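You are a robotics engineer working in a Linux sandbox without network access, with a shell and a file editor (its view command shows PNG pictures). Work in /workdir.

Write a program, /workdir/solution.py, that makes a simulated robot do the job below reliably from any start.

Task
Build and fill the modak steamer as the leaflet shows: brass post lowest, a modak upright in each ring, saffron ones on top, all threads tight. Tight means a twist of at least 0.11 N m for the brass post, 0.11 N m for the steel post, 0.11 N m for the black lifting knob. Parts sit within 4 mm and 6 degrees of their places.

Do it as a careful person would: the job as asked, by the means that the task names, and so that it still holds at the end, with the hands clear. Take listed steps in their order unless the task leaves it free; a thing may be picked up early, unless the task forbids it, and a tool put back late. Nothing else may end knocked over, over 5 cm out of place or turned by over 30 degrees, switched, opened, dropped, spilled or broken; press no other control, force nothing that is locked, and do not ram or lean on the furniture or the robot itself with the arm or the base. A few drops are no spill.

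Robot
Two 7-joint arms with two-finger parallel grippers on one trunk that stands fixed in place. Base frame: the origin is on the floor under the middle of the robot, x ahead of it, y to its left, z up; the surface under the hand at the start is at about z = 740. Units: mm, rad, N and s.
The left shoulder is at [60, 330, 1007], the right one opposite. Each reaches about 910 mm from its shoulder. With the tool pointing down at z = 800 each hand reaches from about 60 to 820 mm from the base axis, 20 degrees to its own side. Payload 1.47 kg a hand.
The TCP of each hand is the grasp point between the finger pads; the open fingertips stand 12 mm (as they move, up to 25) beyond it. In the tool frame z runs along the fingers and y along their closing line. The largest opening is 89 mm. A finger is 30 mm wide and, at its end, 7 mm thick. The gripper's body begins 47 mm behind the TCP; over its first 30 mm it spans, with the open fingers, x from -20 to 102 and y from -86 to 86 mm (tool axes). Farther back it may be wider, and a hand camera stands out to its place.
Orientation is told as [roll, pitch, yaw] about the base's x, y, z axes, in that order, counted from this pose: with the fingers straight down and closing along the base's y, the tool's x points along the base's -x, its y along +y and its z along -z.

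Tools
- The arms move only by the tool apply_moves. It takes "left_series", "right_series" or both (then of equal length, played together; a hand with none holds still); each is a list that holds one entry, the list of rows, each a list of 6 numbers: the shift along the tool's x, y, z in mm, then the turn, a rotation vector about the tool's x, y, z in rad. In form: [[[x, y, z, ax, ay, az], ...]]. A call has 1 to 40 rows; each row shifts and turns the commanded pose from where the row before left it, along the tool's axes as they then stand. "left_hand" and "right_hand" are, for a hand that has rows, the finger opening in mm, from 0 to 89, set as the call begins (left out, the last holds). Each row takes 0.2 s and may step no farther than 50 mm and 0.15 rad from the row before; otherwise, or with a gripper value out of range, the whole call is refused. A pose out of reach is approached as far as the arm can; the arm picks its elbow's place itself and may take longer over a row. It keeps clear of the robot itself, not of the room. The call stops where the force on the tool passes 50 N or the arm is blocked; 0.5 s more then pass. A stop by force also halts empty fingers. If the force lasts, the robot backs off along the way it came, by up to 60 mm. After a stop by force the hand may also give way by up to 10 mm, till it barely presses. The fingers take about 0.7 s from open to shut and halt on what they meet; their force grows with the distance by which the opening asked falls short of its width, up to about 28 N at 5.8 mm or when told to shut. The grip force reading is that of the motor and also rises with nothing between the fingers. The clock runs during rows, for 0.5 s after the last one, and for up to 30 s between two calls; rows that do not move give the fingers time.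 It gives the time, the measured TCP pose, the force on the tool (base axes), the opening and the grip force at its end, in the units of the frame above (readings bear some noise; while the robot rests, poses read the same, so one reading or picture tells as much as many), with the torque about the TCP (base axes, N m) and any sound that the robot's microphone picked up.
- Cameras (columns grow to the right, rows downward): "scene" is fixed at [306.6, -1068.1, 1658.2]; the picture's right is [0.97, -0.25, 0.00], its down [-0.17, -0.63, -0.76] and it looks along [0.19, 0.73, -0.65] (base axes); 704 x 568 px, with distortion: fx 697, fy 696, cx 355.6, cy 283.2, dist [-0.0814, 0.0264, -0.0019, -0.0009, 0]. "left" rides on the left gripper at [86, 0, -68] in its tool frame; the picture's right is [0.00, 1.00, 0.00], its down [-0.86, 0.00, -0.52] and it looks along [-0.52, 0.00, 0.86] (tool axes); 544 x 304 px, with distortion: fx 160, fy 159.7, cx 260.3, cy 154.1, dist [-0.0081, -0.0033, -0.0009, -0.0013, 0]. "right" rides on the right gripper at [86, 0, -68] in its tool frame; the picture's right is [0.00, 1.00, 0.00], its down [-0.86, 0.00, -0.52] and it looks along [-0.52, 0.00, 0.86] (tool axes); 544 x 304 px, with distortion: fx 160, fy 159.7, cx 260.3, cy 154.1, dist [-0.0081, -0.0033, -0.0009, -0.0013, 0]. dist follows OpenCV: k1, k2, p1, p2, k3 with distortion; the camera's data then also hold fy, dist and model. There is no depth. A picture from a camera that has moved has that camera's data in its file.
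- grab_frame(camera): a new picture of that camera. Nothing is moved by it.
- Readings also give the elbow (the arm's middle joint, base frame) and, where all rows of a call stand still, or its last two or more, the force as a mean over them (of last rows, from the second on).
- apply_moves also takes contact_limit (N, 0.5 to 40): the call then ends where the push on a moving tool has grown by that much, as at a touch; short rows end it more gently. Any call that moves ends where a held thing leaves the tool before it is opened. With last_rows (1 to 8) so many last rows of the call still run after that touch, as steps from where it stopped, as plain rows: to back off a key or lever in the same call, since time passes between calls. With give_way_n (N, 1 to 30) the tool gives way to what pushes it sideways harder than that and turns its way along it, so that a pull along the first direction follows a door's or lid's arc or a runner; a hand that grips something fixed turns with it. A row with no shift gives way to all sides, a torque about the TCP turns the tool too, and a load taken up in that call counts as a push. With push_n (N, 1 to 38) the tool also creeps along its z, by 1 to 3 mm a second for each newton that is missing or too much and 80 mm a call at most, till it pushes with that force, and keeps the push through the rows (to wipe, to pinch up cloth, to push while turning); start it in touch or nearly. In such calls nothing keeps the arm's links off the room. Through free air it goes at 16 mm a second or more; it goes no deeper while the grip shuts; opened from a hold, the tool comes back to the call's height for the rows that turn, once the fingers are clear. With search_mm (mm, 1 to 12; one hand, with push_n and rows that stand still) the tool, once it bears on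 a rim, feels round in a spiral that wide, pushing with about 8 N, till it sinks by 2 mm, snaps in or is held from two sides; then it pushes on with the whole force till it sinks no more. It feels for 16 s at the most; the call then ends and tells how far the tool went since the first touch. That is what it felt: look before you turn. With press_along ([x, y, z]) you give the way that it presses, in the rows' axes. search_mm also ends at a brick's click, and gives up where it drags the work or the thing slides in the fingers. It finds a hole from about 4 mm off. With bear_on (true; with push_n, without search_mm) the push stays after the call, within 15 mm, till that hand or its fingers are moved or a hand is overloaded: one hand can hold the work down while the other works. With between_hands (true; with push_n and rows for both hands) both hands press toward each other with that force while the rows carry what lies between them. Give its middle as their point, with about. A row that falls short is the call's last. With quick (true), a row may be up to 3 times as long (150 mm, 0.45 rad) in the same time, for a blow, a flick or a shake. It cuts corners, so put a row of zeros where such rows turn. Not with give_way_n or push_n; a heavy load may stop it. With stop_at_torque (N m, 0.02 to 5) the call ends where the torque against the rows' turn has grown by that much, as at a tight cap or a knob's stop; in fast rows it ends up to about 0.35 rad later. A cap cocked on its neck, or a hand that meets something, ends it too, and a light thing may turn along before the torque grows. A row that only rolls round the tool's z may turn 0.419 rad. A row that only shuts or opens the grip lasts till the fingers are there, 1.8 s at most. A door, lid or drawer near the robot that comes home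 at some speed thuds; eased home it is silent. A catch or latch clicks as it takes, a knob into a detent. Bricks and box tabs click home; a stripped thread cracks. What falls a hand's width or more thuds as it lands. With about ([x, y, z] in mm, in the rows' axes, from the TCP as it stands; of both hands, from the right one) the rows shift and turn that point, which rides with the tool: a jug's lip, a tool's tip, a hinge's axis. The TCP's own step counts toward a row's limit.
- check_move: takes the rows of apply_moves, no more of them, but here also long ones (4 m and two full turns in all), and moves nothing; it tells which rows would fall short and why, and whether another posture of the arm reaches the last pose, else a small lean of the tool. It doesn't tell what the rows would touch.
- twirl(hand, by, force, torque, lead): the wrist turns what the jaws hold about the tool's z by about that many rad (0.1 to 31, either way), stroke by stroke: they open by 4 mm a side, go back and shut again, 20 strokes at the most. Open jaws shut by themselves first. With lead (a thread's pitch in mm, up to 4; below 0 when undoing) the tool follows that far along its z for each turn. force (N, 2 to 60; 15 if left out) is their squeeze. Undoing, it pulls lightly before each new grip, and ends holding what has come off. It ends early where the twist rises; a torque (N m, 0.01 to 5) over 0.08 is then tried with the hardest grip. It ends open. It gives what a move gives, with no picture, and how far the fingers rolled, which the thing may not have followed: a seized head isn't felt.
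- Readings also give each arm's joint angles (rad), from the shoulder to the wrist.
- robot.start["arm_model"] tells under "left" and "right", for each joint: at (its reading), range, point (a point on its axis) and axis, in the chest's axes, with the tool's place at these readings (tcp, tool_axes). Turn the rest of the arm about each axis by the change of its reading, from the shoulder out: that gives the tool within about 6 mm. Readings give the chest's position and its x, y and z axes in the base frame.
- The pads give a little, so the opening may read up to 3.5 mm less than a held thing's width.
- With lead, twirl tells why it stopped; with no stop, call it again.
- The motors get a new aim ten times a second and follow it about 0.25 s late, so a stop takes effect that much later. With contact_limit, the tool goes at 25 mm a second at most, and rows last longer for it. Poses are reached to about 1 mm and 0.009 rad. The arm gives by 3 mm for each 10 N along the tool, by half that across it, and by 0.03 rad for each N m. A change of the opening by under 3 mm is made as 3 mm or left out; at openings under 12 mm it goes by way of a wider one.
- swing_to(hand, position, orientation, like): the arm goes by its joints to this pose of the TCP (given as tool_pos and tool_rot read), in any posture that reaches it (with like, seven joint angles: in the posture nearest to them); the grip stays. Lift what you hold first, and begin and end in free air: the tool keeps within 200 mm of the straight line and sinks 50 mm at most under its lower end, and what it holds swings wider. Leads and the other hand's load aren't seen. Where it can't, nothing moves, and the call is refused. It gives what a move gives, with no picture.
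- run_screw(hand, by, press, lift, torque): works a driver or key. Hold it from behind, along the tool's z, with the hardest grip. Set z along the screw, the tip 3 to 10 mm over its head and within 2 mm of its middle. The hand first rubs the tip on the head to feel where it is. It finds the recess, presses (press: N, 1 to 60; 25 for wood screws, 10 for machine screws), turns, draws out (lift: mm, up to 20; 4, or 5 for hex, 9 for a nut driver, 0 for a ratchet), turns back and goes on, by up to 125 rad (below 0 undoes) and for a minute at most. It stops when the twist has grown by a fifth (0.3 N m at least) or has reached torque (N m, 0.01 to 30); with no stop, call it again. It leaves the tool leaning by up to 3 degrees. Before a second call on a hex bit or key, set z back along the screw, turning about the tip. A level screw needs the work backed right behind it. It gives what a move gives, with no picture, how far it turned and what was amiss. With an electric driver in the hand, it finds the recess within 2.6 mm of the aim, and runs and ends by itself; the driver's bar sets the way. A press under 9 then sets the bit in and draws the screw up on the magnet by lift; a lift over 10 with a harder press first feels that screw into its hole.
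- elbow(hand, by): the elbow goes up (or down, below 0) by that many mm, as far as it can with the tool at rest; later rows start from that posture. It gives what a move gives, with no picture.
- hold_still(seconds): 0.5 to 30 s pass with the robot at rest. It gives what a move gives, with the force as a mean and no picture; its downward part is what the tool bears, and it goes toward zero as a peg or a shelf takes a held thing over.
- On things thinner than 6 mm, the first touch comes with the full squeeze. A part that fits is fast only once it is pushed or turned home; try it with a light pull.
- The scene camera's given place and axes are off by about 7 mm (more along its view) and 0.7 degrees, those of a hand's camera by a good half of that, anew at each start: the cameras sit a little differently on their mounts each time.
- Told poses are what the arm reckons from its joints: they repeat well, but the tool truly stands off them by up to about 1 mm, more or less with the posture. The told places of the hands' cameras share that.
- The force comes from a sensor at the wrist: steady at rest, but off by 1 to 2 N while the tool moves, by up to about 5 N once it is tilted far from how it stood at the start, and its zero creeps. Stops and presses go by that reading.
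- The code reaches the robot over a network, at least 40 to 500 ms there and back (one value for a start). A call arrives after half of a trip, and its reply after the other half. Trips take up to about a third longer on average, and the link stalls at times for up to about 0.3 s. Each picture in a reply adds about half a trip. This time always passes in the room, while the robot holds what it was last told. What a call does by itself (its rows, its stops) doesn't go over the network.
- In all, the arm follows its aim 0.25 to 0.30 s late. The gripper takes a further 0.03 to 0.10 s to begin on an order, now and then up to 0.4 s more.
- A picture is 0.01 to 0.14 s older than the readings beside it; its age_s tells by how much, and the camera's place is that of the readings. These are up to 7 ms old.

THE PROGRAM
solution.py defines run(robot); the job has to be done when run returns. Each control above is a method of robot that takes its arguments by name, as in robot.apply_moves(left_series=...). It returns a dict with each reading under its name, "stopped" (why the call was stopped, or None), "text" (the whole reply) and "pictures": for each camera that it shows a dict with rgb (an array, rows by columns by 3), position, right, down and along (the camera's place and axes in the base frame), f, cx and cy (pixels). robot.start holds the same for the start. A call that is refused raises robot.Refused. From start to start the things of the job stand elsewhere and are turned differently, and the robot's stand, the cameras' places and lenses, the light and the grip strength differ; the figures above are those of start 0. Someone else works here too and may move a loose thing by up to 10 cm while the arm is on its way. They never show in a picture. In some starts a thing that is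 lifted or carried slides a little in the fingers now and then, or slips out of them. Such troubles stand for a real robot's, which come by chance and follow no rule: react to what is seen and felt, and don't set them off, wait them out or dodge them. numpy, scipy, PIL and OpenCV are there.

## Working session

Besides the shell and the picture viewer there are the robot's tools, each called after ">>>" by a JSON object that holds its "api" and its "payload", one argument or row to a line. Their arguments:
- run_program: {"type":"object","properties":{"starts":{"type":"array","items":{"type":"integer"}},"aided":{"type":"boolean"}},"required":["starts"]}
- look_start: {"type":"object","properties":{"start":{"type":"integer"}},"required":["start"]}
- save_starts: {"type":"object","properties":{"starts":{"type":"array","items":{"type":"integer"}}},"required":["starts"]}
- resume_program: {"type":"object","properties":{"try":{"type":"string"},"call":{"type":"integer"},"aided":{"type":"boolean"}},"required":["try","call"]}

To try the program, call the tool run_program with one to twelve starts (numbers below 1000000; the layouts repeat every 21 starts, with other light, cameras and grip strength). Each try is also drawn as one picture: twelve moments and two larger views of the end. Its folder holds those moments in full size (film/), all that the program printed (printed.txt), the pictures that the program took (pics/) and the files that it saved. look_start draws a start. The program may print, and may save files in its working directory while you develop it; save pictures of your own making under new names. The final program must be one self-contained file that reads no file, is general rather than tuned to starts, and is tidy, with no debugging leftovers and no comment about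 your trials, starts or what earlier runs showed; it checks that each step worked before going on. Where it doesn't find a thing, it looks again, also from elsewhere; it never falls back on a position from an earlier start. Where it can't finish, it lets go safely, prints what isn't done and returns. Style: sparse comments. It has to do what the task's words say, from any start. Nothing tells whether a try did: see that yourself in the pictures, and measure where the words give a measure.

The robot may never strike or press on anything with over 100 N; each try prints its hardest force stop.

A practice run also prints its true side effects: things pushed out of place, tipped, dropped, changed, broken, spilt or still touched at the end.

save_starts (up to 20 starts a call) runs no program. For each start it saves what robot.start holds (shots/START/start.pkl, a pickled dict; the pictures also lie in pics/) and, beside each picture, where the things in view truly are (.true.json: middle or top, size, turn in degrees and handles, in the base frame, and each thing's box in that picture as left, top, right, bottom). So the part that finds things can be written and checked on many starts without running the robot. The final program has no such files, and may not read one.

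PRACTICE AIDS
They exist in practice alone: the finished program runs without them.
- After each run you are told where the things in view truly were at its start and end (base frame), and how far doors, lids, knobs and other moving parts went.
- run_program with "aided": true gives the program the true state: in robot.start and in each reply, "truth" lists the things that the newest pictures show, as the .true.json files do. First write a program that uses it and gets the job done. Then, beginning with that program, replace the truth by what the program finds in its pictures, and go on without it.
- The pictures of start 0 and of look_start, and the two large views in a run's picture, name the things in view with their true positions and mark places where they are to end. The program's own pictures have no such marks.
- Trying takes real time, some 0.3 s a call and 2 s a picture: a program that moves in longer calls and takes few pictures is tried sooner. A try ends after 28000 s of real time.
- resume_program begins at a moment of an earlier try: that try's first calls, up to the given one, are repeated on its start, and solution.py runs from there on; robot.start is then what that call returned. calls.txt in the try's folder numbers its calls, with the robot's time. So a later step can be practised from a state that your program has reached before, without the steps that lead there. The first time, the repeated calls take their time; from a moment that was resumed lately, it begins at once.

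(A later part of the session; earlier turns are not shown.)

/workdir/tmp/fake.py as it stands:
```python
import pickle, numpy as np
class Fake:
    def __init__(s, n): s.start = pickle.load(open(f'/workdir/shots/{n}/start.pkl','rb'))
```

```bash
cd /workdir && cat src/c_arm.py src/d_scene.py src/d_screw.py
```

```text
# ---------------------------------------------------------------- arms

def fingertip(opening):
    return float(np.interp(opening, [20, 40, 56, 72, 89], [25, 24, 22.5, 19.5, 12]))


def block(xs, ys, zs):
    return np.array(list(itertools.product(xs, ys, zs)), float)


@cache
def finger_points(opening):
    tip, out = fingertip(opening), []
    for back, thick in ((0, 7.5), (6, 7.5), (12, 13), (20, 14), (28, 15), (36, 18), (44, 27), (54, 36), (64, 45)):
        ys = opening / 2 + np.array([0.5, thick / 2, thick])
        out.append(block(np.linspace(-15, 15, 6), np.r_[ys, -ys].clip(-86, 86), [tip - back]))
    return np.vstack(out)


PALM = block(np.linspace(-20, 20, 5), np.linspace(-50, 50, 11), [-47])
HOUSING = np.vstack([
    block([-12, 12], [-86, -70, 70, 86], [-55, -75]),
    block([-28, 0, 28], np.linspace(-52, 52, 7), [-75, -100]),
    block([-38, 0, 38], np.linspace(-45, 45, 7), [-125, -150]),
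    block([-58, -45], [-16, 0, 16], [-85, -108, -130]),
    block([45, 60], [-13, 0, 13], [-95]),
    *(block([x], [-13, 0, 13], [z]) for x, z in ((75, -73), (84, -67), (93, -62), (103, -77), (112, -92)))])


def hand_clear(T, ground, opening, load=None, wide=False):
    """Whether the hand and its load are above everything; wide asks for room to spare."""
    near, gap = (10, 8) if wide else (2, 1)
    return (ground.above(placed(T, finger_points(opening)), near) > gap
            and ground.above(placed(T, PALM), near) > gap
            and ground.above(placed(T, HOUSING), 10) > gap + 3
            and (load is None or ground.above(placed(T, load), near) > gap))


class Arm:
    def __init__(self, robot, side):
        self.robot, self.side, self.reading = robot, side, robot.start
        model, chest = robot.start["arm_model"][side], np.array(robot.start["chest position"])
        self.zero, self.limits = np.array(model["at"]), np.array(model["range"])
        self.points = np.array(model["point"]) + chest
        self.axes = np.array([unit(a) for a in model["axis"]])
        self.rest = pose(np.array(model["tcp"]) + chest, Rotation.from_matrix(np.array(model["tool_axes"]).T).as_matrix())
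        self.crosses = np.array([np.cross(np.eye(3), a) for a in self.axes])
        self.shoulder = self.points[0]
        self.mount, self.calibrated = np.eye(4), False
        self.aim, self.opening = self.tool, 89.0
        self.hold = self.load = None

    def read(self, name):
        return np.array(self.reading[f"{self.side}_{name}"], float)

    @property
    def tool(self):
        return pose(self.read("tool_pos"), Rotation.from_euler("xyz", self.read("tool_rot")).as_matrix() @ DOWN)

    @property
    def joints(self):
        return self.read("joint angles")

    @property
    def holding(self):
        if self.hold is None:
            return False
        if self.hold.soft:
            return self.read("grasp_force") > 0.8
        return self.read("grip_width") > max(1.2, self.hold.width - 13)

    def take(self, hold):
        self.hold, self.load = hold, hold and hold.load

    def outward(self, p):
        return heading_of(np.asarray(p)[:2] - self.shoulder[:2])

    def forward(self, q):
        d = (q - self.zero)[:, None, None]
        links = np.tile(np.eye(4), (7, 1, 1))
        links[:, :3, :3] += np.sin(d) * self.crosses + (1 - np.cos(d)) * self.crosses @ self.crosses
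        links[:, :3, 3] = self.points - np.einsum("nij,nj->ni", links[:, :3, :3], self.points)
        for i in range(1, 7):
            links[i] = links[i - 1] @ links[i]
        points = np.einsum("nij,nj->ni", links[:, :3, :3], self.points) + links[:, :3, 3]
        return links[6] @ self.rest, points, np.einsum("nij,nj->ni", links[:, :3, :3], self.axes)

    def follow(self, q, T, rounds=12):
        """The joints and their places once the arm has followed to a near pose, or None if it cannot."""
        for _ in range(rounds):
            now, points, axes = self.forward(q)
            error = np.r_[(T[:3, 3] - now[:3, 3]) / 300, turn_vector(T[:3, :3] @ now[:3, :3].T)]
            if np.abs(error).max() < 2e-3:
                return q, points
            J = np.vstack([np.cross(axes, now[:3, 3] - points).T / 300, axes.T])
            step = J.T @ np.linalg.solve(J @ J.T + 1e-3 * np.eye(6), error)
            q = q + step / max(1.0, np.abs(step).max() / 0.4)
        return None

    def comfortable(self, q, points, slack=0.0):
        stretch, edge = np.linalg.norm(points[5] - self.shoulder), 0.1 + 3 * slack
        bent_wrist = q[5] > 0.2 + 2 * slack and abs(q[4]) < 1.8 - 4 * slack
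        straight_wrist = stretch > 570 + 400 * slack and q[5] > 2 * slack - 0.1 and abs(q[4]) < 0.9 - 4 * slack
        return ((bent_wrist or straight_wrist) and stretch < 646 - 30 * slack
                and np.all(q > self.limits[:, 0] + edge) and np.all(q < self.limits[:, 1] - edge))

    def posture(self, T):
        """The joints for a pose with the elbow up, or None."""
        if np.linalg.norm(T[:3, 3] - 247 * T[:3, 2] - self.shoulder) > 740:
            return None
        q = np.array([math.radians(self.outward(T[:3, 3] - 247 * T[:3, 2])) * self.axes[0, 2], 0.4, 0, 1.6, 0, 1.2, 0])
        rest = self.forward(q)[0][:3, :3].T @ T[:3, :3]
        spin = math.atan2(rest[1, 0] - rest[0, 1], rest[0, 0] + rest[1, 1])
        q[6] = spin * np.sign(self.axes[6] @ self.rest[:3, 2])
        found = self.follow(q, T, 25)
        if found is None:
            return None
        found[0][6] = wrapped(found[0][6], 2 * math.pi)
        return found if self.comfortable(*found, slack=0.05) else None

    def arm_clear(self, points, ground):
        return ground.above(np.vstack([np.linspace(points[3], points[5], 6), points[6]]), 50) > 50

    def stance(self, T, ground, opening, load=None, wide=False):
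        """The joints and their places at a pose that is in reach and clear of everything, or None."""
        state = hand_clear(T, ground, opening, load, wide) and self.posture(T)
        return state if state and self.arm_clear(state[1], ground) else None

    def approaches(self, hold, frames, ground, bare, loaded):
        """For a thing in any of these frames: the tool's pose and the one above it to come down from, the easiest first."""
        found, load, opening = [], hold.load, hold.parting if loaded else hold.opening
        for F in frames:
            T = F @ hold.grip
            state = T[2, 2] < -0.64 and self.stance(T, bare, opening)
            if not state:
                continue
            fingers = placed(T, finger_points(opening))
            least = max(26.0, placed(T, load)[:, 2].max() - fingers[:, 2].min() + 11)
            raised = (shifted(T, (least + more) * UP) for more in (0, 12, 25, 45, 80, 130))
            hover = next((H for H in raised if hand_clear(H, ground, opening, load if loaded else None, True)), None)
            if hover is not None and self.stance(hover, ground, opening):
                cost = (abs(state[0][6]) / 2 + max(0.0, np.linalg.norm(state[1][5] - self.shoulder) - 590) / 12
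                        + 4 * (bare.above(fingers, 5) < 1) + 1.5 * (bare.above(fingers, 10) < 1)
                        + (hover[2, 3] - T[2, 3]) / 60)
                found.append((cost, T, hover))
        return [c[1:] for c in sorted(found, key=lambda c: c[0])]

    def trace(self, q, path, ground=None):
        """The joints at the end of a path, or None if the arm cannot go it."""
        for T in path:
            state = self.follow(q, T)
            if state is None or not self.comfortable(*state) or np.abs(state[0] - q).max() > 0.45:
                return None
            if ground and not (hand_clear(T, ground, self.opening, self.load, True) and self.arm_clear(state[1], ground)):
                return None
            q = state[0]
        return q

    def detours(self, goal):
        start = self.aim
        yield []
        pulls = (0, 0), (50, 0), (130, 0), (110, 65), (110, -65)
        for rise, (pull, aside), neutral in sorted(itertools.product(range(0, 330, 40), pulls, (0, 1)),
                                                   key=lambda c: c[0] + 1.5 * c[1][0] + abs(c[1][1]) + 120 * c[2]):
            z = max(start[2, 3], goal[2, 3]) + rise
            if z > 1130:
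                continue
            a, b = (pose(at_height(T[:3, 3], z) - pull * toward(self.outward(T[:3, 3]) + aside)
                         * (apart(T[:3, 3], self.shoulder) > 500), T[:3, :3]) for T in (start, goal))
            if not neutral:
                yield [a, b]
                continue
            out = self.outward(a[:3, 3] + b[:3, 3] - self.shoulder)
            for spin in (180, 100, 260):
                yield [a, pose(at_height(self.shoulder + 520 * toward(out), z), attitude(out + spin)), b]

    def route(self, goal, ground, then=()):
        """A clear path to the goal from which the poses in then can be reached, or None."""
        step = 45 if self.load is None else 30
        for stops in self.detours(goal):
            q, last, path = self.joints, self.aim, []
            for T in stops + [goal]:
                if np.allclose(T, last, atol=0.01):
                    continue
                for winding in (0, -1, 1):
                    leg = between(last, T, step, winding)
                    end = self.trace(q, leg, ground)
                    if end is not None:
                        break
                else:
                    break
                q, last, path = end, T, path + leg + [T]
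            else:
                if self.trace(q, [T for a, b in zip([goal, *then], then) for T in between(a, b)]) is not None:
                    return path + [goal]
        return None

    def travel(self, goal, ground, then=()):
        path = self.route(goal, ground, then)
        stopped = self.play(path) if path else None
        if stopped:
            raise Trouble(stopped)
        return path is not None

    def rise(self, by):
        """Goes straight up, as far as the reach allows."""
        path = [shifted(self.aim, z * UP) for z in np.arange(10, by + 1, 10)]
        while self.trace(self.joints, path) is None:
            path.pop()
        if path:
            self.play(path)

    def park(self, ground):
        out = math.copysign(38, self.shoulder[1])
        home = pose(at_height(self.shoulder + 400 * toward(out), 1070), attitude(out + 180))
        if not self.travel(home, ground):
            self.rise(1000 - self.tool[2, 3])
        like = self.posture(home)[0]
        if np.abs(self.joints - like).max() > 0.1:
            self.call(self.robot.swing_to, hand=self.side, position=home[:3, 3].tolist(), like=like.tolist(),
                      orientation=Rotation.from_matrix(home[:3, :3] @ DOWN.T).as_euler("xyz").tolist())
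            self.aim = self.tool

    def viewpoints(self, target, distance, ground, turns):
        """Tool poses that see the target, from straight above where reach and room allow."""
        out, found = self.outward(target), []
        for lean, spin in itertools.product(range(0, 45, 8), turns):
            tip = about(toward(out + 90), -lean)
            R, eye = tip @ attitude(out + 180 + spin, 12.5), target + distance * tip @ UP
            T = pose(eye - R @ CAMERA, R)
            state = self.stance(T, ground, self.opening, self.load, wide=True)
            if state:
                hidden = ground.above(np.linspace(target + 85 * tip @ UP, eye, 12), 10) < 0 and distance < 320
                cost = lean / 3 + abs(state[0][6] - self.joints[6]) + 6 * max(0, 0.55 - state[0][5]) + 20 * hidden
                found.append((cost, T))
        return [T for _, T in sorted(found, key=lambda c: c[0])]

    def look(self, target, distances, ground, turns=range(-135, 136, 45)):
        if self.hold is None and self.opening < 89:
            self.grip(89)
        for distance in distances:
            for T in self.viewpoints(target, distance, ground, turns)[:3]:
                if self.travel(T, ground):
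                    return self.picture()
        return None

    def call(self, control, **arguments):
        try:
            self.reading = control(**arguments)
        except self.robot.Refused as refusal:
            self.aim = self.tool
            raise Trouble(str(refusal)) from refusal

    def play(self, path, opening=None, **options):
        """Runs through the poses; gives why the arm stopped early, if it did."""
        rows = []
        for T in path:
            step = np.linalg.inv(self.aim) @ T
            rows.append([float(v) for v in np.r_[step[:3, 3], turn_vector(step[:3, :3])]])
            self.aim = T
        if opening is not None:
            options[f"{self.side}_hand"] = self.opening = float(opening)
        for i in range(0, len(rows), 40):
            self.call(self.robot.apply_moves, **{f"{self.side}_series": [rows[i:i + 40]]}, **options)
            if self.reading["stopped"]:
                self.aim = self.tool
                return self.reading["stopped"]
        # The commanded pose cannot be read, so its estimate is drawn toward the readings, which scatter round it.
        miss = np.linalg.inv(self.aim) @ self.tool
        share = 1.0 if np.linalg.norm(miss[:3, 3]) > 4 else 0.3 if np.abs(rows).sum() > 2 else 0.0
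        self.aim = self.aim @ pose(share * miss[:3, 3], turn(share * turn_vector(miss[:3, :3])))
        return None

    def move(self, T, step=30.0):
        stopped = self.play(between(self.aim, T, step))
        if stopped:
            raise Trouble(stopped)

    def lower(self, T, limit, step):
        """Goes down to a pose unless it touches something first; gives how far above the pose it ended."""
        self.play(between(self.aim, T, step), contact_limit=limit)
        if self.hold and not self.holding:
            raise Trouble(f"the {self.hold.thing.kind} slipped out")
        return self.tool[2, 3] - T[2, 3]

    def grip(self, opening):
        self.play([self.aim] * 4, opening)
        return float(self.read("grip_width"))

    def squeeze(self, hold):
        """Shuts on a thing, on a soft one with only about 4 N; tells whether the thing is there."""
        if not hold.soft:
            width = self.grip(0)
            return max(1.2, hold.width - 3.5) < width < hold.width + (hold.room - 6 if hold.rough else 4)
        asked = hold.width + 0.2
        while asked > hold.width - 6:
            self.grip(asked)
            self.play([self.aim] * 2)
            force = float(self.read("grasp_force"))
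            if 2.4 < force < 6.3:
                return True
            self.grip(asked + 6)
            asked -= 0.9 if force < 0.5 else (3.9 - force) / 4.8
        return False

    def picture(self):
        return Picture(self.robot.grab_frame(camera=self.side)["pictures"][self.side], self)


# ---------------------------------------------------------------- the table and what is known of it

LEVEL = (0, 1, 5)


class Workshop:
    def __init__(self, robot):
        self.arms = [Arm(robot, "left"), Arm(robot, "right")]
        self.things, self.scenery = [], np.ones(GRID.shape[:2], bool)
        self.top = None
        self.above_top = []
        self.working = None

    def stack_parts(self):
        if self.top is None:
            return []
        height = self.top[2, 3] - TABLE
        parts = surface([[(84, -height), (84, 24 - height), (79, 15)]], self.top)
        return parts + [points for solid, at in self.above_top for points in surface(solid, self.top @ pose(at))]

    def ground(self, without=None):
        far = self.scenery & (GRID[..., 0] > 780)
        heights = np.where(far, np.minimum(20 + 1.8 * CELL * far.cumsum(axis=0), 280), 45 * self.scenery)
        heights = heights.astype(np.float32)
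        parts = self.stack_parts()
        if parts:
            raise_to(heights, parts[0])
            heights[np.linalg.norm(GRID - self.top[:2, 3], axis=2) < 78] = self.top[2, 3] - TABLE + FLOOR + 1
        for points in parts[1:] + [p for thing in self.things if thing is not without for p in thing.parts]:
            raise_to(heights, points)
        return Ground(heights)

    def note(self, pictures):
        """Brings the list of things up to date wherever the pictures show the table."""
        chart = Chart(pictures, self.stack_parts())
        found, rest = things_in(chart)
        for old, new in itertools.product(self.things, found):
            if {old.kind, new.kind} == {"base", "plate"} and apart(old.at, new.at) < 12:
                new.kind = old.kind
        room = cv2.distanceTransform((chart.seen & ~rest).astype(np.uint8), cv2.DIST_L2, 5) * CELL
        self.things = found + [old for old in self.things if room[tuple(cell_of(old.at))] < 0.6 * old.radius
                               and all(apart(old.at, new.at) > 0.5 * max(old.radius, new.radius) for new in found)]
        return chart, rest

    def survey(self, arm, pictures=None):
        if pictures is None:
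            rows = (600, 340, 80) if arm.shoulder[1] > 0 else (-460, -190)
            spots = [(x, y, TABLE) for k, y in enumerate(rows) for x in (400, 630, 850)[::1 - 2 * (k % 2)]]
            ground = self.ground()
            pictures = [p for p in (arm.look(np.array(spot), [320], ground, (0, -30, 30)) for spot in spots) if p]
        chart, rest = self.note(pictures)
        self.scenery[chart.seen] = rest[chart.seen]
        return pictures

    def take_turn(self, arm):
        """Sends the other arm out of the way, and gives this one a fresh posture if it needs one."""
        for other in self.arms:
            if other is not arm and self.working in (other, None):
                other.park(self.ground())
        if self.working is None or abs(arm.joints[2]) > 0.75:
            arm.park(self.ground())
        self.working = arm

    def calibrate(self, arm, plate):
        """Finds how the hand's camera really sits, from a plate's holes seen from all round."""
        sightings, turns, ground = [], [], self.ground()
        for spin, distance in ((-120, 200), (-80, 150), (-40, 220), (0, 150), (40, 220), (80, 150), (120, 200)):
            picture = arm.look(plate[:3, 3], [distance], ground, [spin])
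            guesses = [shifted(plate, dz * UP) for dz in range(-18, 19, 3)]
            found = picture and find_plate(picture, guesses, range(0, 180, 2), 36)
            if found and len(found[1]) >= 18:
                if sightings and found[0][:3, 0] @ seen[:3, 0] < 0:
                    found = found[0], found[1] * [-1, -1, 1], found[2]
                else:
                    seen = pose(at_height(found[0][:3, 3], plate[2, 3]), about(UP, heading_of(found[0][:3, 0])))
                sightings.append((picture, *found[1:]))
                turns.append(spin)
        if len(turns) >= 3 and np.ptp(turns) >= 80:
            mount, miss = solve_mount(sightings, seen)
            if miss < 0.6:
                arm.mount, arm.calibrated = mount, True
        return arm.calibrated

    def ready(self, arm):
        self.take_turn(arm)
        if arm.calibrated:
            return
        pictures = self.survey(arm)
        plates = [thing.frame for thing in self.things if thing.kind == "plate"]
        plates += [] if self.top is None else [self.top]
        for plate in sorted(plates, key=lambda T: abs(apart(T[:3, 3], arm.shoulder) - 520))[:2]:
            if self.calibrate(arm, plate):
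                self.survey(arm, pictures)
                return
        raise Trouble(f"found no plate to check the {arm.side} camera on")

    def resurvey(self):
        for arm in self.arms:
            if arm.calibrated:
                self.take_turn(arm)
                self.survey(arm)

    def nearest_arm(self, p):
        return min((arm for arm in self.arms if arm.calibrated), key=lambda arm: apart(arm.shoulder, p))

    def measure(self, picture, thing):
        """The thing as a close picture shows it, or None if it does not look like one."""
        if thing.kind in ("plate", "base"):
            found = find_plate(picture, [pose(at_height(thing.at, TABLE))], range(0, 180, 2), 14, LEVEL)
            if found and len(found[1]) >= 16:
                return Thing("plate", found[0][:2, 3], heading_of(found[0][:3, 0]))
            if thing.kind == "plate" and (self.top is not None or self.of_kind("base")):
                return None
            guesses = [Thing("base", thing.at)]
        elif thing.lying and thing.kind in RODS:
            guesses = [Thing(thing.kind, thing.at, thing.heading + flip, True) for flip in (0, 180)]
        else:
            guesses = [Thing(thing.kind, thing.at)]
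        hidden = self.stack_parts() + [points for other in self.things for points in other.parts]
        best, misfit = min((fit_outline(picture, guess, hidden) for guess in guesses), key=lambda c: c[1])
        return best if misfit < 0.3 else None

    def of_kind(self, kind):
        return [thing for thing in self.things if thing.kind == kind]

    def inspect(self, arm, thing):
        """Looks at a thing from close by, following it if it has been moved."""
        if thing.level > TABLE:
            return thing
        near = (190, 240, 300) if thing.radius > 50 or thing.kind in RODS and not thing.lying else (150, 190, 240, 300)
        distances = near
        for _ in range(4):
            picture = arm.look(at_height(thing.at, TABLE + 12), distances, self.ground())
            if picture is None:
                break
            self.note([picture])
            found = min(self.of_kind(thing.kind), key=lambda other: apart(other.at, thing.at), default=None)
            if found is None or apart(found.at, thing.at) > 140:
                if distances != near:
                    break
                distances = (310, 270)
            elif apart(found.at, thing.at) > 25 or distances != near:
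                thing, distances = found, near
            else:
                self.things.remove(found)
                exact = self.measure(picture, found)
                self.things.append(exact or found)
                if exact is None or exact.kind != thing.kind:
                    break
                return exact
        raise Trouble(f"lost sight of the {thing.kind}")

    def find_stack(self, arm):
        """Measures where the top plate is now; gives the picture."""
        for distances in ((160, 190, 230, 280), (260, 220), (190, 230)):
            picture = arm.look(self.top[:3, 3], distances, self.ground())
            if picture is None:
                continue
            near = find_plate(picture, [self.top], np.arange(-12, 12.1, 1.5), 10, LEVEL)
            found = near or find_plate(picture, [self.top], range(-90, 90, 2), 115, LEVEL)
            if found and len(found[1]) >= (10 if near else 14):
                self.top = found[0]
                if near:
                    return picture
        raise Trouble("cannot make out the top plate")

    def free_spots(self, thing, arms, need):
        """Places on the table with room round them, in easy reach of all these arms."""
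        room = cv2.distanceTransform((self.ground(thing).heights == 0).astype(np.uint8), cv2.DIST_L2, 5) * CELL
        fine = room > need
        for arm in arms:
            fine &= np.abs(np.linalg.norm(GRID - arm.shoulder[:2], axis=2) - 525) < 125
        score = np.where(fine, np.minimum(room, need + 45) - 0.08 * np.linalg.norm(GRID - thing.at, axis=2), -np.inf)
        spots = []
        while len(spots) < 5 and np.isfinite(score.max()):
            spots.append(GRID[np.unravel_index(score.argmax(), score.shape)])
            score[np.linalg.norm(GRID - spots[-1], axis=2) < 70] = -np.inf
        return spots


# ---------------------------------------------------------------- threads

TIGHT = 0.11


class Screwing:
    """Turns a rod that sits on its stud down the thread, stroke by stroke, and then tight."""

    def __init__(self, arm, hold, T, ground):
        self.arm, self.hold, self.start = arm, hold, T
        self.foot = (T @ np.linalg.inv(hold.grip))[:3, 3]
        self.first, self.last = self.limit(1, ground), self.limit(-1, ground)
        self.zero = 0.0

    def spun(self, angle):
        return swung(self.start, self.foot, about(UP, angle))

    def limit(self, way, ground):
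        q, angle = self.arm.joints, 0
        while abs(angle) < 104 and hand_clear(self.spun(angle + 8 * way), ground, self.hold.opening):
            q = self.arm.trace(q, [self.spun(angle + 8 * way)])
            if q is None:
                break
            angle += 8 * way
        return angle

    @property
    def angle(self):
        return math.degrees(turn_vector(self.arm.aim[:3, :3] @ self.start[:3, :3].T)[2])

    @property
    def twist(self):
        lever = (self.arm.tool[:3, 3] - self.foot) / 1000
        return self.arm.read("torque")[2] + np.cross(lever, self.arm.read("force"))[2] - self.zero

    def turn_by(self, degrees, **options):
        """Turns clockwise while pressing down, which also keeps the base from turning along."""
        steps = np.linspace(0, degrees, math.ceil(degrees / 8) + 1)[1:]
        return self.arm.play([swung(self.arm.aim, self.foot, about(UP, -a)) for a in steps],
                             push_n=5, press_along=(-self.start[2, :3]).tolist(), **options)

    def go_to(self, angle):
        self.arm.grip(self.hold.width + 11)
        self.arm.aim = self.arm.tool
        self.arm.play([self.spun(a) for a in np.linspace(self.angle, angle, int(abs(angle - self.angle) / 8) + 2)])

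    def new_grip(self):
        self.go_to(self.first)
        self.zero += self.twist
        if not self.arm.squeeze(self.hold):
            raise Stuck(f"the {self.hold.thing.kind} is not on its stud")

    def tighten(self):
        """Turns on in small steps; tells whether the twist comes up to well over what is asked."""
        twists = []
        while len(twists) < 12 and self.angle > self.last:
            self.turn_by(3)
            twists.append(self.twist)
            if len(twists) >= 3 and min(twists[-2:]) > 1.5 * TIGHT:
                return True
            if len(twists) >= 4 and max(twists[-3:]) < 0.6 * TIGHT:
                return False
        return len(twists) >= 4 and np.mean(sorted(twists)[-4:]) > 1.15 * TIGHT

    def run(self):
        turned = 0.0
        while turned < 3600:
            before = self.angle
            stiff = before - self.last > 8 and self.turn_by(before - self.last, stop_at_torque=0.09)
            turned += max(before - self.angle, 40)
            self.new_grip()
            if stiff and self.tighten():
                self.go_to(0)
                return
        raise Stuck(f"the {self.hold.thing.kind} did not get tight")
```

```bash
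cd /workdir && cat src/e_job.py; cat dev/log.py
```

```text
# ---------------------------------------------------------------- the job

PECKS = sorted((1.4 * (i * toward(0) + j * toward(60)) for i in range(-2, 3) for j in range(-2, 3) if abs(i + j) < 3),
               key=np.linalg.norm)


@dataclass
class Plan:
    arm: Arm
    hold: Hold
    relay: Thing = None


class Job(Workshop):
    def pick_poses(self, arm, hold, ground, bare):
        thing = hold.thing
        frames = ([thing.frame] if thing.lying else spins(thing.frame, 90) if thing.solid is PLATE
                  else spins(replace(thing, heading=arm.outward(thing.at)).frame))
        return arm.approaches(hold, frames, ground, bare, False)

    def place_poses(self, arm, hold, frames, ground):
        return arm.approaches(hold, frames, ground, ground, True)

    def plan(self, thing, frames):
        """How to get a thing into one of the frames: straight there, or else first to another place on the table."""
        ground, bare = self.ground(), self.ground(thing)
        arms = sorted(self.arms, key=lambda arm: arm is not self.working)
        upright, most = Thing(thing.kind, thing.at), 30 if thing.solid is MODAK else 16
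        if thing.solid is PLATE or not thing.lying:
            for hold, arm in itertools.product(holds(thing, most), arms):
                if self.pick_poses(arm, hold, ground, bare) and self.place_poses(arm, hold, frames, bare):
                    return Plan(arm, hold)
        placer = next((arm for hold, arm in itertools.product(holds(upright, most), arms)
                       if self.place_poses(arm, hold, frames, bare)), None)
        if placer is None:
            raise Trouble(f"cannot reach the place for the {thing.kind}")
        picks = [(hold, arm) for hold, arm in itertools.product(holds(thing), arms)
                 if self.pick_poses(arm, hold, ground, bare)]
        need = upright.radius + (45 if thing.kind in RODS else 24)
        for company in ([placer], []):
            spots = {arm: self.free_spots(thing, [arm] + company, need) for arm in arms}
            for hold, arm in picks:
                for spot in () if hold.rough else spots[arm]:
                    relay = Thing(thing.kind, spot)
                    if self.place_poses(arm, hold, spins(relay.frame, 30), bare):
                        return Plan(arm, hold, relay)
            if not thing.lying:
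                break
        for hold, arm in picks if thing.lying else ():
            for spot, swing in itertools.product(self.free_spots(thing, [arm], 70), (180, 135, 225, 90, 270)):
                relay = Thing(thing.kind, spot, arm.outward(spot) + swing, True)
                if self.place_poses(arm, hold, [relay.frame], bare) and any(
                        self.pick_poses(arm, steep, bare, bare) for steep in holds(relay)
                        if steep.grip[2, 2] < -0.65 and not steep.rough):
                    return Plan(arm, hold, relay)
        raise Trouble(f"cannot get at the {thing.kind}")

    def come_over(self, arm, options, ground):
        for _ in range(2 if options else 0):
            for T, hover in options[:5]:
                if arm.travel(hover, ground, [T]):
                    return T, hover
            arm.park(ground)
        raise Trouble("found no clear way")

    def pick(self, arm, hold):
        thing, ground, bare = hold.thing, self.ground(), self.ground(hold.thing)
        arm.grip(hold.opening)
        T, hover = self.come_over(arm, self.pick_poses(arm, hold, ground, bare), ground)
        if not still_there(arm.picture(), thing):
            raise Trouble(f"the {thing.kind} has moved")
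        if thing.kind in RODS and not thing.lying:
            self.centre(arm, hold, T, bare)
        self.come_down(arm, T)
        if not arm.squeeze(hold):
            arm.grip(hold.opening)
            raise Trouble(f"missed the {thing.kind}")
        arm.take(hold)
        self.things.remove(thing)
        arm.move(hover, 15)
        if not arm.holding:
            raise Trouble(f"the {thing.kind} slipped out")

    def come_down(self, arm, T):
        if arm.lower(T, 3, 5) > 3:
            raise Trouble("the fingers met something")

    def centre(self, arm, hold, T, bare):
        """Pinches a standing rod crosswise first, so that it ends in the middle of the pads."""
        for angle in (90, -90):
            turns = [swung(T, hold.thing.frame[:3, 3], about(UP, a)) for a in np.linspace(0, angle, 13)]
            over = [shifted(S, (arm.aim[2, 3] - T[2, 3]) * UP) for S in turns]
            if arm.trace(arm.joints, over + turns[::-1]) is not None and all(
                    hand_clear(S, bare, hold.opening) for S in turns):
                arm.play(over)
                self.come_down(arm, turns[-1])
                arm.grip(0)
                arm.grip(hold.opening)
                arm.play(turns[::-1])
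                return

    def let_go(self, arm, hover):
        arm.grip(arm.hold.parting)
        arm.take(None)
        arm.move(shifted(arm.aim, (hover[2, 3] - arm.aim[2, 3]) * UP), 15)

    def set_down(self, arm, frames):
        ground = self.ground()
        T, hover = self.come_over(arm, self.place_poses(arm, arm.hold, frames, ground), ground)
        arm.lower(shifted(T, 12 * UP), 3, 5)
        if arm.lower(shifted(T, -4 * UP), 1.5 if arm.hold.soft else 2.5, 1) > 19:
            raise Trouble(f"the {arm.hold.thing.kind} touched down too early")
        self.let_go(arm, hover)

    def put_on_table(self, arm, relay):
        picture = arm.look(at_height(relay.at, TABLE), (200, 260), self.ground())
        if picture:
            self.note([picture])
        if any(apart(other.at, relay.at) < other.radius + relay.radius for other in self.things):
            raise Trouble("the spot is no longer free")
        self.set_down(arm, [relay.frame] if relay.lying else spins(relay.frame, 30))
        self.things.append(relay)

    def choose(self, kind, frames):
        """The thing of that kind to take next, and the arm to look at it with."""
        axis = frames[0][:3, 3]
        for _ in range(2):
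            things = sorted(self.of_kind(kind), key=lambda thing: (thing.level == TABLE, (
                min(apart(thing.at, axis), 200) * 3 + apart(thing.at, self.nearest_arm(thing.at).shoulder))))
            for thing in things:
                if thing.solid is not MODAK:
                    return thing, self.nearest_arm(thing.at)
                try:
                    return thing, self.plan(thing, frames).arm
                except Trouble:
                    continue
            self.resurvey()
        raise Trouble(f"found no {kind} in reach")

    def fetch(self, kind, frames):
        """Picks up a thing of that kind in a way that suits the frames; gives the arm that holds it."""
        thing, arm = self.choose(kind, frames)
        for _ in range(9):
            self.ready(arm)
            thing = self.inspect(arm, thing)
            plan = self.plan(thing, frames)
            if plan.arm is not arm:
                arm = plan.arm
                continue
            self.pick(arm, plan.hold)
            if plan.relay is None:
                return arm
            self.put_on_table(arm, plan.relay)
            thing = plan.relay
            arm = self.plan(thing, frames).arm
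        raise Trouble(f"could not get a good hold of the {kind}")

    def seat(self, arm, T, offsets, sink):
        """Lowers the load till it has sunk over the stud, trying the offsets in turn; T is its final pose."""
        on_stud = (14 if (T @ np.linalg.inv(arm.hold.grip))[2, 3] < BOSS + 20 else 12) - FLOOR * (arm.hold.thing.kind in RODS)
        for offset in offsets:
            aim = shifted(T, offset)
            arm.lower(shifted(aim, (on_stud + 5) * UP), 3, 5)
            height = arm.lower(shifted(aim, -3 * UP), 2.5, 1) - 3
            if height < on_stud - sink:
                return
            if height > 27:
                break
            # A rod that has slid down in the fingers meets the stud earlier.
            on_stud = max(on_stud, height)
            arm.move(shifted(aim, max(height + 10, on_stud + 5) * UP))
        raise Trouble(f"the {arm.hold.thing.kind} did not go over the stud")

    def plate_in_hand(self, arm):
        """Measures how the plate hangs in the fingers; gives its pose."""
        picture = arm.picture()
        T, tips = picture.tool @ np.linalg.inv(arm.hold.grip), placed(picture.tool, [0, 0, 19])
        guesses = [shifted(swung(T, tips, about(picture.tool[:3, 0], a) @ about(picture.tool[:3, 1], b)), -drop * UP)
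                   for a in range(-20, 21, 4) for b in (-10, -5, 0, 5, 10) for drop in (0, 5)]
        found = find_plate(picture, guesses, [yaw + quarter for yaw in range(-9, 10, 3) for quarter in (0, 90)], 14)
        if not found or len(found[1]) < 20:
            raise Trouble("cannot make out the plate in the hand")
        arm.hold.grip = np.linalg.inv(found[0]) @ picture.tool
        arm.take(arm.hold)
        return found[0]

    def find_base(self):
        for _ in range(2):
            for dish in self.of_kind("base") + self.of_kind("plate"):
                arm = self.nearest_arm(dish.at)
                self.ready(arm)
                try:
                    self.inspect(arm, dish)
                except Trouble:
                    pass
                if len(self.of_kind("base")) == 1:
                    return self.of_kind("base")[0]
            self.resurvey()
        raise Trouble("found no base")

    def add_plate(self):
        def frames():
            return spins(pose(at_height(base.at, BOSS)) if base else shifted(self.top, STOREY * UP), 90)

        base = self.find_base() if self.top is None else None
        arm = self.fetch("plate", frames())
        self.plate_in_hand(arm)
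        if base:
            base = self.inspect(arm, base)
        else:
            self.find_stack(arm)
        ground = self.ground()
        T, hover = self.come_over(arm, self.place_poses(arm, arm.hold, frames(), ground), ground)
        goal = T @ np.linalg.inv(arm.hold.grip)
        self.plate_in_hand(arm)
        arm.move(shifted(goal @ arm.hold.grip, hover[:3, 3] - T[:3, 3]))
        self.seat(arm, goal @ arm.hold.grip, PECKS, 7)
        if self.plate_in_hand(arm)[2, 3] > goal[2, 3] + 6:
            raise Trouble("the plate rests on the stud")
        self.let_go(arm, hover)
        self.things = [thing for thing in self.things if thing is not base]
        self.top, self.above_top = goal, []

    def add_rod(self, kind):
        def frames():
            return spins(shifted(self.top, FLOOR * UP))

        arm = self.fetch(kind, frames())
        self.find_stack(arm)
        hold, ground = arm.hold, self.ground()
        T, hover = self.come_over(arm, self.place_poses(arm, hold, frames(), ground), ground)
        self.seat(arm, T, [PECKS[0], 7 * toward(heading_of(T[:3, 1]))] + PECKS, 3.3)
        self.above_top = [(SOLIDS[kind], FLOOR * UP)]
        arm.take(None)
        try:
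            Screwing(arm, hold, shifted(T, 4 * UP), ground).run()
        finally:
            arm.grip(hold.opening)
        arm.move(hover, 15)

    def add_modak(self, kind):
        def frames():
            return spins(self.top @ pose(ring))

        free = [ring + FLOOR * UP for ring in RINGS if all(apart(ring, at) > 20 for _, at in self.above_top)]
        ring = max(free, key=lambda ring: placed(self.top, ring)[0])
        arm = self.fetch(kind, frames())
        again = arm.hold.thing.level > TABLE
        self.find_stack(arm)
        self.set_down(arm, frames())
        self.above_top.append((MODAK, ring))
        offset = self.check_modak(arm, ring)
        if offset is not None and np.linalg.norm(offset) < (3.4 if again else 2.8):
            return
        self.above_top.pop()
        if offset is None:
            raise Trouble("no upright modak shows in the ring")
        foot = placed(self.top, ring)
        self.things.append(Thing(kind, foot[:2] + offset, level=foot[2]))
        raise Trouble("the modak stands off the middle of its ring")

    def check_modak(self, arm, ring):
        """How far the modak stands from the middle of its ring, or None if none is seen upright there."""
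        picture = self.find_stack(arm)
        foot = placed(self.top, ring)
        offset = find_pleats(picture, foot, 6)
        for turns in () if offset is not None and np.linalg.norm(offset) < 2.8 else ((0, 45, -45), (90, -90, 135, -135)):
            picture = arm.look(foot, (160, 190, 230), self.ground(), turns)
            closer = picture and find_pleats(picture, foot, 15)
            if closer is not None:
                return closer
        return offset

    def recover(self):
        """Puts back whatever is in the hand and gets clear."""
        arm = self.working
        arm.rise(50)
        if arm.holding:
            thing = arm.hold.thing
            for spot in [thing.at] + self.free_spots(thing, [arm], thing.radius + 25):
                try:
                    self.put_on_table(arm, replace(thing, at=spot, level=TABLE))
                    return
                except Trouble:
                    arm.rise(30)
                    if not arm.holding:
                        break
        if arm.hold:
            arm.take(None)
            arm.grip(89)
            arm.rise(60)
            self.resurvey()

    def attempt(self, name, step):
        for _ in range(5):
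            try:
                step()
                return True
            except Trouble as trouble:
                print(f"{name}: {trouble}")
                with suppress(Trouble):
                    self.recover()
                if isinstance(trouble, Stuck):
                    break
        return False

    def steps(self):
        yield "look over the left side", lambda: self.ready(self.arms[0])
        for rod, colour in (("brass post", "white"), ("steel post", "white"), ("knob", "saffron")):
            yield f"plate under the {rod}", self.add_plate
            if not self.arms[1].calibrated:
                yield "look over the right side", lambda: self.ready(self.arms[1])
            yield rod, lambda: self.add_rod(rod)
            for n in range(1, 5):
                yield f"{colour} modak {n} round the {rod}", lambda: self.add_modak(f"{colour} modak")


def run(robot):
    job = Job(robot)
    for name, step in job.steps():
        if not job.attempt(name, step):
            print("not done:", name)
            break
    job.working.park(job.ground())


def _instrument():
    import pickle, functools, traceback, re, time
    global run, fit_outline, find_plate
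    np.set_printoptions(precision=2, suppress=True, linewidth=220)
    out = open('log.txt', 'w'); st = dict(n=0, pics=0, depth=0, ctx=[], shots=[], t=0)
    def say(*a): print(' ' * st['depth'], *a, file=out, flush=True, sep=' ')
    globals()['say'] = say; globals()['ST'] = st
    def short(x):
        if isinstance(x, Thing): return '%s@%.1f,%.1f h%.0f%s' % (x.kind, x.at[0], x.at[1], x.heading, ' lying' * int(x.lying))
        if isinstance(x, Arm): return x.side
        if isinstance(x, Hold): return 'hold(%s w%.0f)' % (short(x.thing), x.width)
        if isinstance(x, Plan): return 'plan(%s tilt %.0f w%.0f -> %s)' % (x.arm.side, math.degrees(math.acos(min(1, -(x.hold.thing.frame @ x.hold.grip)[2, 2]))), x.hold.width, short(x.relay))
        if isinstance(x, np.ndarray) and x.shape == (4, 4): return 'T%s%s' % (x[:3, 3], Rotation.from_matrix(x[:3, :3] @ (DOWN if x[2, 2] < 0 else np.eye(3))).as_euler('xyz', degrees=True).round(1))
        if isinstance(x, (str, int, float, bool, type(None), np.floating, np.bool_)): return str(x)
        if isinstance(x, tuple): return '(' + ' '.join(map(short, x)) + ')'
        if isinstance(x, np.ndarray) and x.size < 4: return str(x)
        return '.'
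    globals()['short'] = short
    class Proxy:
        def __init__(s, r): s.r = r; s.start = r.start; s.Refused = r.Refused
        def __getattr__(s, name):
            def call(**k):
                st['n'] += 1
                r = getattr(s.r, name)(**k)
                h = k.get('hand') or k.get('camera') or ('left' if 'left_series' in k else 'right')
                if name == 'grab_frame': st['pics'] += 1; say('#%d pic %d' % (st['n'], st['pics'])); return r
                o = {a: (round(b, 2) if isinstance(b, float) else b) for a, b in k.items() if 'series' not in a and a not in ('press_along', 'like', 'position', 'orientation')}
                extra = [l for l in r['text'].split('\n') if 'sound' in l or 'heard' in l]
                say('#%d' % st['n'], name[:5], h[0], len(k.get(h + '_series', [[]])[0]), o or '', r[h + '_tool_pos'], 'F', r[h + '_force'], 'Tz', r[h + '_torque'][2], 'w', r[h + '_grip_width'], r[h + '_grasp_force'], 't%.0f' % r['t'], ('STOP ' + r['stopped'][:110]) if r['stopped'] else '', *extra)
                st['t'] = r['t']
                return r
            return call
    def wrap(cls, name):
        f = getattr(cls, name)
        @functools.wraps(f)
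        def g(self, *a, **k):
            say('>', name, *map(short, a)); st['depth'] += 1; st['ctx'].append(name)
            try: r = f(self, *a, **k)
            except Trouble as e: say('!!', e); raise
            finally: st['depth'] -= 1; st['ctx'].pop()
            if r is not None: say('<', name, short(r))
            if name == 'find_stack': say('  top', short(self.top))
            return r
        setattr(cls, name, g)
    for n in 'survey calibrate inspect find_stack plan pick centre let_go set_down put_on_table fetch seat plate_in_hand add_plate add_rod screw add_modak recover check_modak check_height tighten'.split():
        if hasattr(Job, n): wrap(Job, n)
    wrap(Arm, 'park'); wrap(Screwing, 'run'); wrap(Screwing, 'tighten')
    fo, fp, pic = fit_outline, find_plate, Arm.picture
    def fit_outline(p, t, h):
        r = fo(p, t, h); say('fit', short(r[0]), '%.3f' % r[1]); return r
    def find_plate(*a, **k):
        r = fp(*a, **k); say('holes', r and (len(r[1]), short(r[0]))); return r
    def picture(self):
        p = pic(self); j = st.get('job')
        st['shots'].append(dict(call=st['n'], ctx=list(st['ctx']), side=self.side, tool=p.tool, opening=p.opening, load=p.load, mount=self.mount, top=j and j.top, above=j and list(j.above_top), things=j and [(t.kind, t.at, t.heading, t.lying, t.level) for t in j.things]))
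        return p
    Arm.picture = picture
    init = Job.__init__
    def init2(self, robot): init(self, robot); st['job'] = self
    Job.__init__ = init2
    real = run
    def run(robot):
        try: real(Proxy(robot))
        except Exception: traceback.print_exc(file=out); print(traceback.format_exc()[-700:])
        finally:
            np.savez_compressed('scenery.npz', s=st['job'].scenery)
            pickle.dump(st['shots'], open('shots.pkl', 'wb')); out.close()
            print('calls', st['n'], 'pics', st['pics'], 't', st['t'])


_instrument()
```

```bash
cd /workdir && ls; ls tries 2>/dev/null | tail -5; cat tmp/lg.sh tmp/off.py tmp/mock.py tmp/hard.py tmp/scr.py
```

```text
__pycache__
build.sh
dev
pics
runs
shots
solution.py
src
src_024
start0
tmp
#!/bin/bash
# lg.sh run pattern nth before after [width]
n=$(grep -n "$2" runs/$1/log.txt | sed -n "$3p" | cut -d: -f1); sed -n "$((n-$4)),$((n+$5))p" runs/$1/log.txt | sed "s/^ *//; s/apply //; s/stopped in row/row/; s/(.* hand): the //; s/'//g; s/contact_limit/cl/; s/stop_at_torque/tq/; s/  */ /g; s/ Tz [-0-9.]*//; s/left_hand\|right_hand/h/" | cut -c1-${6:-125}
import sys,time,glob,json,pickle,os
sys.path.insert(0,'/workdir/tmp')
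from fake import Fake
for f in sorted(glob.glob('/workdir/src/*.py')): exec(compile(open(f).read(),f,'exec'))
np.set_printoptions(precision=2, suppress=True, linewidth=200)
CAMR=np.array([[0,1,0],[-0.856,0,-0.517],[-0.517,0,0.856]]).T
class FakeArm:
    def __init__(s,side): s.side=side; s.mount=np.eye(4); s.opening=89; s.tool=np.eye(4)
def load(f, arm, opening=89):
    d=json.load(open(f[:-4]+'.json')); d['rgb']=cv2.imread(f)[:,:,::-1].copy()
    R=np.array([d['right'],d['down'],d['along']]).T@CAMR.T
    arm.tool=pose(np.array(d['position'])-R@CAMERA,R); arm.opening=opening
    p=Picture(d,arm); p.name=f; return p
def load_run(run):
    arms={s:FakeArm(s) for s in('left','right')}
    return [load(f,arms[f.split('_')[-1][:-4]]) for f in sorted(glob.glob(run+'/pics/*.png')) if '/000_' not in f and 'scene' not in f], arms
def truth(s):
    t=json.load(open(f'/workdir/shots/{s%21}/pics/000_scene.true.json'))
    return t if isinstance(t,list) else t.get('things',t)
def top(im): return np.ascontiguousarray(im[::-1,::-1])
def load_cal(run):
    ps,arms=load_run(run); m,log=pickle.load(open(run+'/log.pkl','rb'))
    for s in arms: arms[s].mount=m[s]
    return ps,arms,log
def surveys(ps): return [p for p in ps if p.told[2,3]>1010]
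def shots(run):
    """pictures of a logged run, with context"""
    S=pickle.load(open(run+'/shots.pkl','rb')); fs=[f for f in sorted(glob.glob(run+'/pics/*.png'),key=lambda f:int(os.path.basename(f).split('_')[0])) if '/000_' not in f]
    assert len(fs)==len(S),(len(fs),len(S)); out=[]; last={s['side']:s['mount'] for s in S}
    for f,s in zip(fs,S):
        a=FakeArm(s['side']); a.mount=last[s['side']]; a.tool=s['tool']; a.load=s['load']; a.read=lambda n,s=s:s['opening']
        d=json.load(open(f[:-4]+'.json')); d['rgb']=cv2.imread(f)[:,:,::-1].copy()
        p=Picture(d,a); p.name=f; p.info=s; out.append(p)
    return out
def job_at(run,p):
    """a Job as it was when a picture was taken"""
    j=Job.__new__(Job); s=p.info; j.things=[Thing(*t) for t in s['things']]; j.top=s['top']; j.above_top=s['above']; j.scenery=np.load(run+'/scenery.npz')['s']
    class R: start=Fake(int(run.split('start')[-1])%21).start
    j.arms=[Arm(R,'left'),Arm(R,'right')]; j.working=j.arms[0]
    for a in j.arms: a.calibrated=True
    return j
def chart_view(j,ps,c,r=200,k=2):
    ch=Chart(ps,j.stack_parts()); th,rest=things_in(ch); (i0,j0),(i1,j1)=cell_of(np.array(c[:2])-r),cell_of(np.array(c[:2])+r)
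    a=ch.rgb.clip(0,255).astype(np.uint8)[...,::-1].copy(); b=np.dstack([(ch.cover*200).astype(np.uint8)]*3); b[rest,2]=255; b[~ch.seen]=(90,0,0)
    return np.hstack([cv2.resize(top(x[i0:i1,j0:j1]),(400,400),interpolation=cv2.INTER_NEAREST) for x in(a,b)]),[(t.kind,t.at.round(),round(t.heading),t.lying) for t in th if apart(t.at,c)<r]
import sys; sys.path.insert(0,'/workdir/tmp')
exec(open("/workdir/tmp/off.py").read())
import copy
class Mock:
    class Refused(Exception): pass
    def __init__(s,n):
        s.start=Fake(n).start; s.state={k:v for k,v in s.start.items() if k not in('pictures','arm_model')}; s.state['stopped']=None
        s.kin={h:Arm(s,h) for h in('left','right')}; s.calls=0; s.pics=0; s.rows=0
    def put(s,h,T,q):
        s.state[h+'_tool_pos']=T[:3,3].copy(); s.state[h+'_tool_rot']=Rotation.from_matrix(T[:3,:3]@DOWN.T).as_euler('xyz'); s.state[h+'_joint angles']=q
    def apply_moves(s,**k):
        h='left' if 'left_series' in k else 'right'; a=s.kin[h]; a.reading=s.state; T=a.tool; q=a.joints; s.calls+=1
        rows=k[h+'_series'][0]; assert 1<=len(rows)<=40
        for r in rows:
            assert np.linalg.norm(r[:3])<=50 and np.linalg.norm(r[3:])<=0.15,r
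            T=T@pose(r[:3],turn(r[3:])); st=a.follow(q,T,30); s.rows+=1
            if st is None: print('   !! out of reach',h,T[:3,3])
            else:
                q=st[0]
                if np.linalg.norm(st[1][5]-a.shoulder)>648: print('   !! stretch',h,T[:3,3])
        s.put(h,T,q); s.state['stopped']='torque' if 'stop_at_torque' in k else None
        if h+'_hand' in k: s.state[h+'_grip_width']=k[h+'_hand']; s.state[h+'_torque']=[0,0,-.2 if k[h+'_hand']<1 else 0]
        return dict(s.state)
    def swing_to(s,hand,position,orientation,like):
        s.put(hand,pose(position,Rotation.from_euler('xyz',orientation).as_matrix()@DOWN),np.array(like)); return dict(s.state)
def layout(n,seed):
    rng=np.random.default_rng(seed); allt={}
    for f in glob.glob(f'/workdir/shots/{n}/pics/*.true.json'):
        t=json.load(open(f)); t=t if isinstance(t,list) else t.get('things',t)
        for x in t: allt[(x['name'],tuple(x['centre']))]=x
    th=[Thing(nm.replace('steamer ',''),np.array(c[:2]),float(x['yaw'])) for (nm,c),x in allt.items()]
    need=[(k,c-sum(t.kind==k for t in th)) for k,c in(('white modak',8),('saffron modak',4),('plate',3))]
    for k in [k for k,c in need for _ in range(c)]+list(RODS):
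        while True:
            t=Thing(k,np.array([rng.uniform(400,840),rng.uniform(-450,150) if k!='plate' else rng.uniform(100,600)]),rng.uniform(-180,180),k in RODS)
            if all(apart(t.at,o.at)>t.radius+o.radius+12 for o in th) and min(apart(t.at,(60,y)) for y in(330,-330))<835: th.append(t); break
    return th
def trial(n,seed,verbose=False):
    r=Mock(n); j=Job(r); j.things=layout(n,seed); log=[]
    j.scenery=(GRID[...,0]<270)|(GRID[...,1]<-600)|(GRID[...,1]>800)|(GRID[...,0]>1040)|((GRID[...,0]>890)&(np.abs(GRID[...,1]+100)<210))
    for a in j.arms: a.calibrated=True
    def pic(a): r.pics+=1; return True
    Arm.picture=pic; Job.note=lambda s,p:None; Job.measure=lambda s,p,t:t; Job.plate_in_hand=lambda *a:np.eye(4); Job.resurvey=lambda s:None
    if hasattr(Job,'check_modak'): Job.check_modak=lambda s,*a:np.zeros(2); Screwing.tighten=lambda s:True
    if hasattr(Job,'check_height'): Job.check_height=lambda s,*a:None
    globals()['still_there']=lambda *a:True; globals()['find_plate']=lambda p,g,*a,**k:(g[0],HOLES,None)
    def sq(a,h):
        a.grip(h.width if h.soft else 0); return True
    Arm.squeeze=sq; Arm.holding=property(lambda a:a.hold is not None)
    pk=Job.pick
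    def pick(arm,hold):
        pk(j,arm,hold); log.append('%s%s%d'%(arm.side[0].upper(),(hold.thing.kind[:2] if hold.thing.solid is not MODAK else '')+('_' if hold.thing.lying else '')+('e' if hold.width>60 else '')+('r' if hold.rough else ''),round(math.degrees(math.acos(min(1,-arm.tool[2,2]))))))
    j.pick=pick; t0=time.time()
    for name,step in j.steps():
        for k in range(3):
            try: step(); log.append('|'); break
            except Trouble as e: log.append(f'<{name}: {e}>'); j.recover()
        else: log.append('FAILED'); break
    print(n,seed,' '.join(log).replace(' | ','|'),'calls',r.calls,'pics',r.pics,'rows',r.rows,'%.0fs'%(time.time()-t0),flush=True)
if __name__=='__main__':
    seed=int(sys.argv[1])
    for n in sys.argv[2:]: trial(int(n),seed+int(n))
import sys,re
tot=0
for run in sys.argv[1:]:
    on=False; n=0; S=0; hard=[]
    for l in open(f'/workdir/runs/{run}/log.txt'):
        if '> pick' in l: on='modak' in l
        elif on and ('> let_go' in l): on=False
        elif on and ' F ' in l:
            m=re.search(r"#(\d+) apply . (\d+) (\{.*?\})? ?\[(.*?)\] F \[(.*?)\] Tz (\S+) w (\S+) (\S+)",l)
            if not m: continue
            c,_,o,p,F,T,w,g=m.groups(); a=re.search(r"_hand': ([\d.]+)",o or '')
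            n+=bool(a and float(a[1])<41); S+='held thing' in l
            if float(g)>6.5: hard.append((c,w,g))
    print(run,'squeezes',n,'S',S,hard)
import sys,re
for run in sys.argv[1:]:
    on=False
    for l in open(f'/workdir/runs/{run}/log.txt'):
        if '> seat' in l: seat=[]; on='seat'
        elif '> run' in l: on=True; print('\n'+run,'seat',*seat,end=' : ')
        elif on and ('> add_' in l or '!!' in l or '> let_go' in l):
            if '!!' in l: print(l.strip()[:40])
            on=False
        elif on and ' F ' in l:
            m=re.search(r"apply . (\d+) (\{.*?\})? ?\[(.*?)\] F \[(.*?)\] Tz (\S+) w (\S+)",l)
            if not m: continue
            n,o,p,F,T,w=m.groups(); o=o or ''; fz=F.split(',')[2].strip(); z=p.split(',')[2].strip()
            if on=='seat': seat+=[z] if '2.5' in o else []
            elif 'push_n' in o: print(f"{'S' if 'STOP' in l else ''}{n}:{T}/{float(fz):.0f}",end=' ')
            if 'sound' in l or 'heard' in l: print(l[-60:])
print()
```

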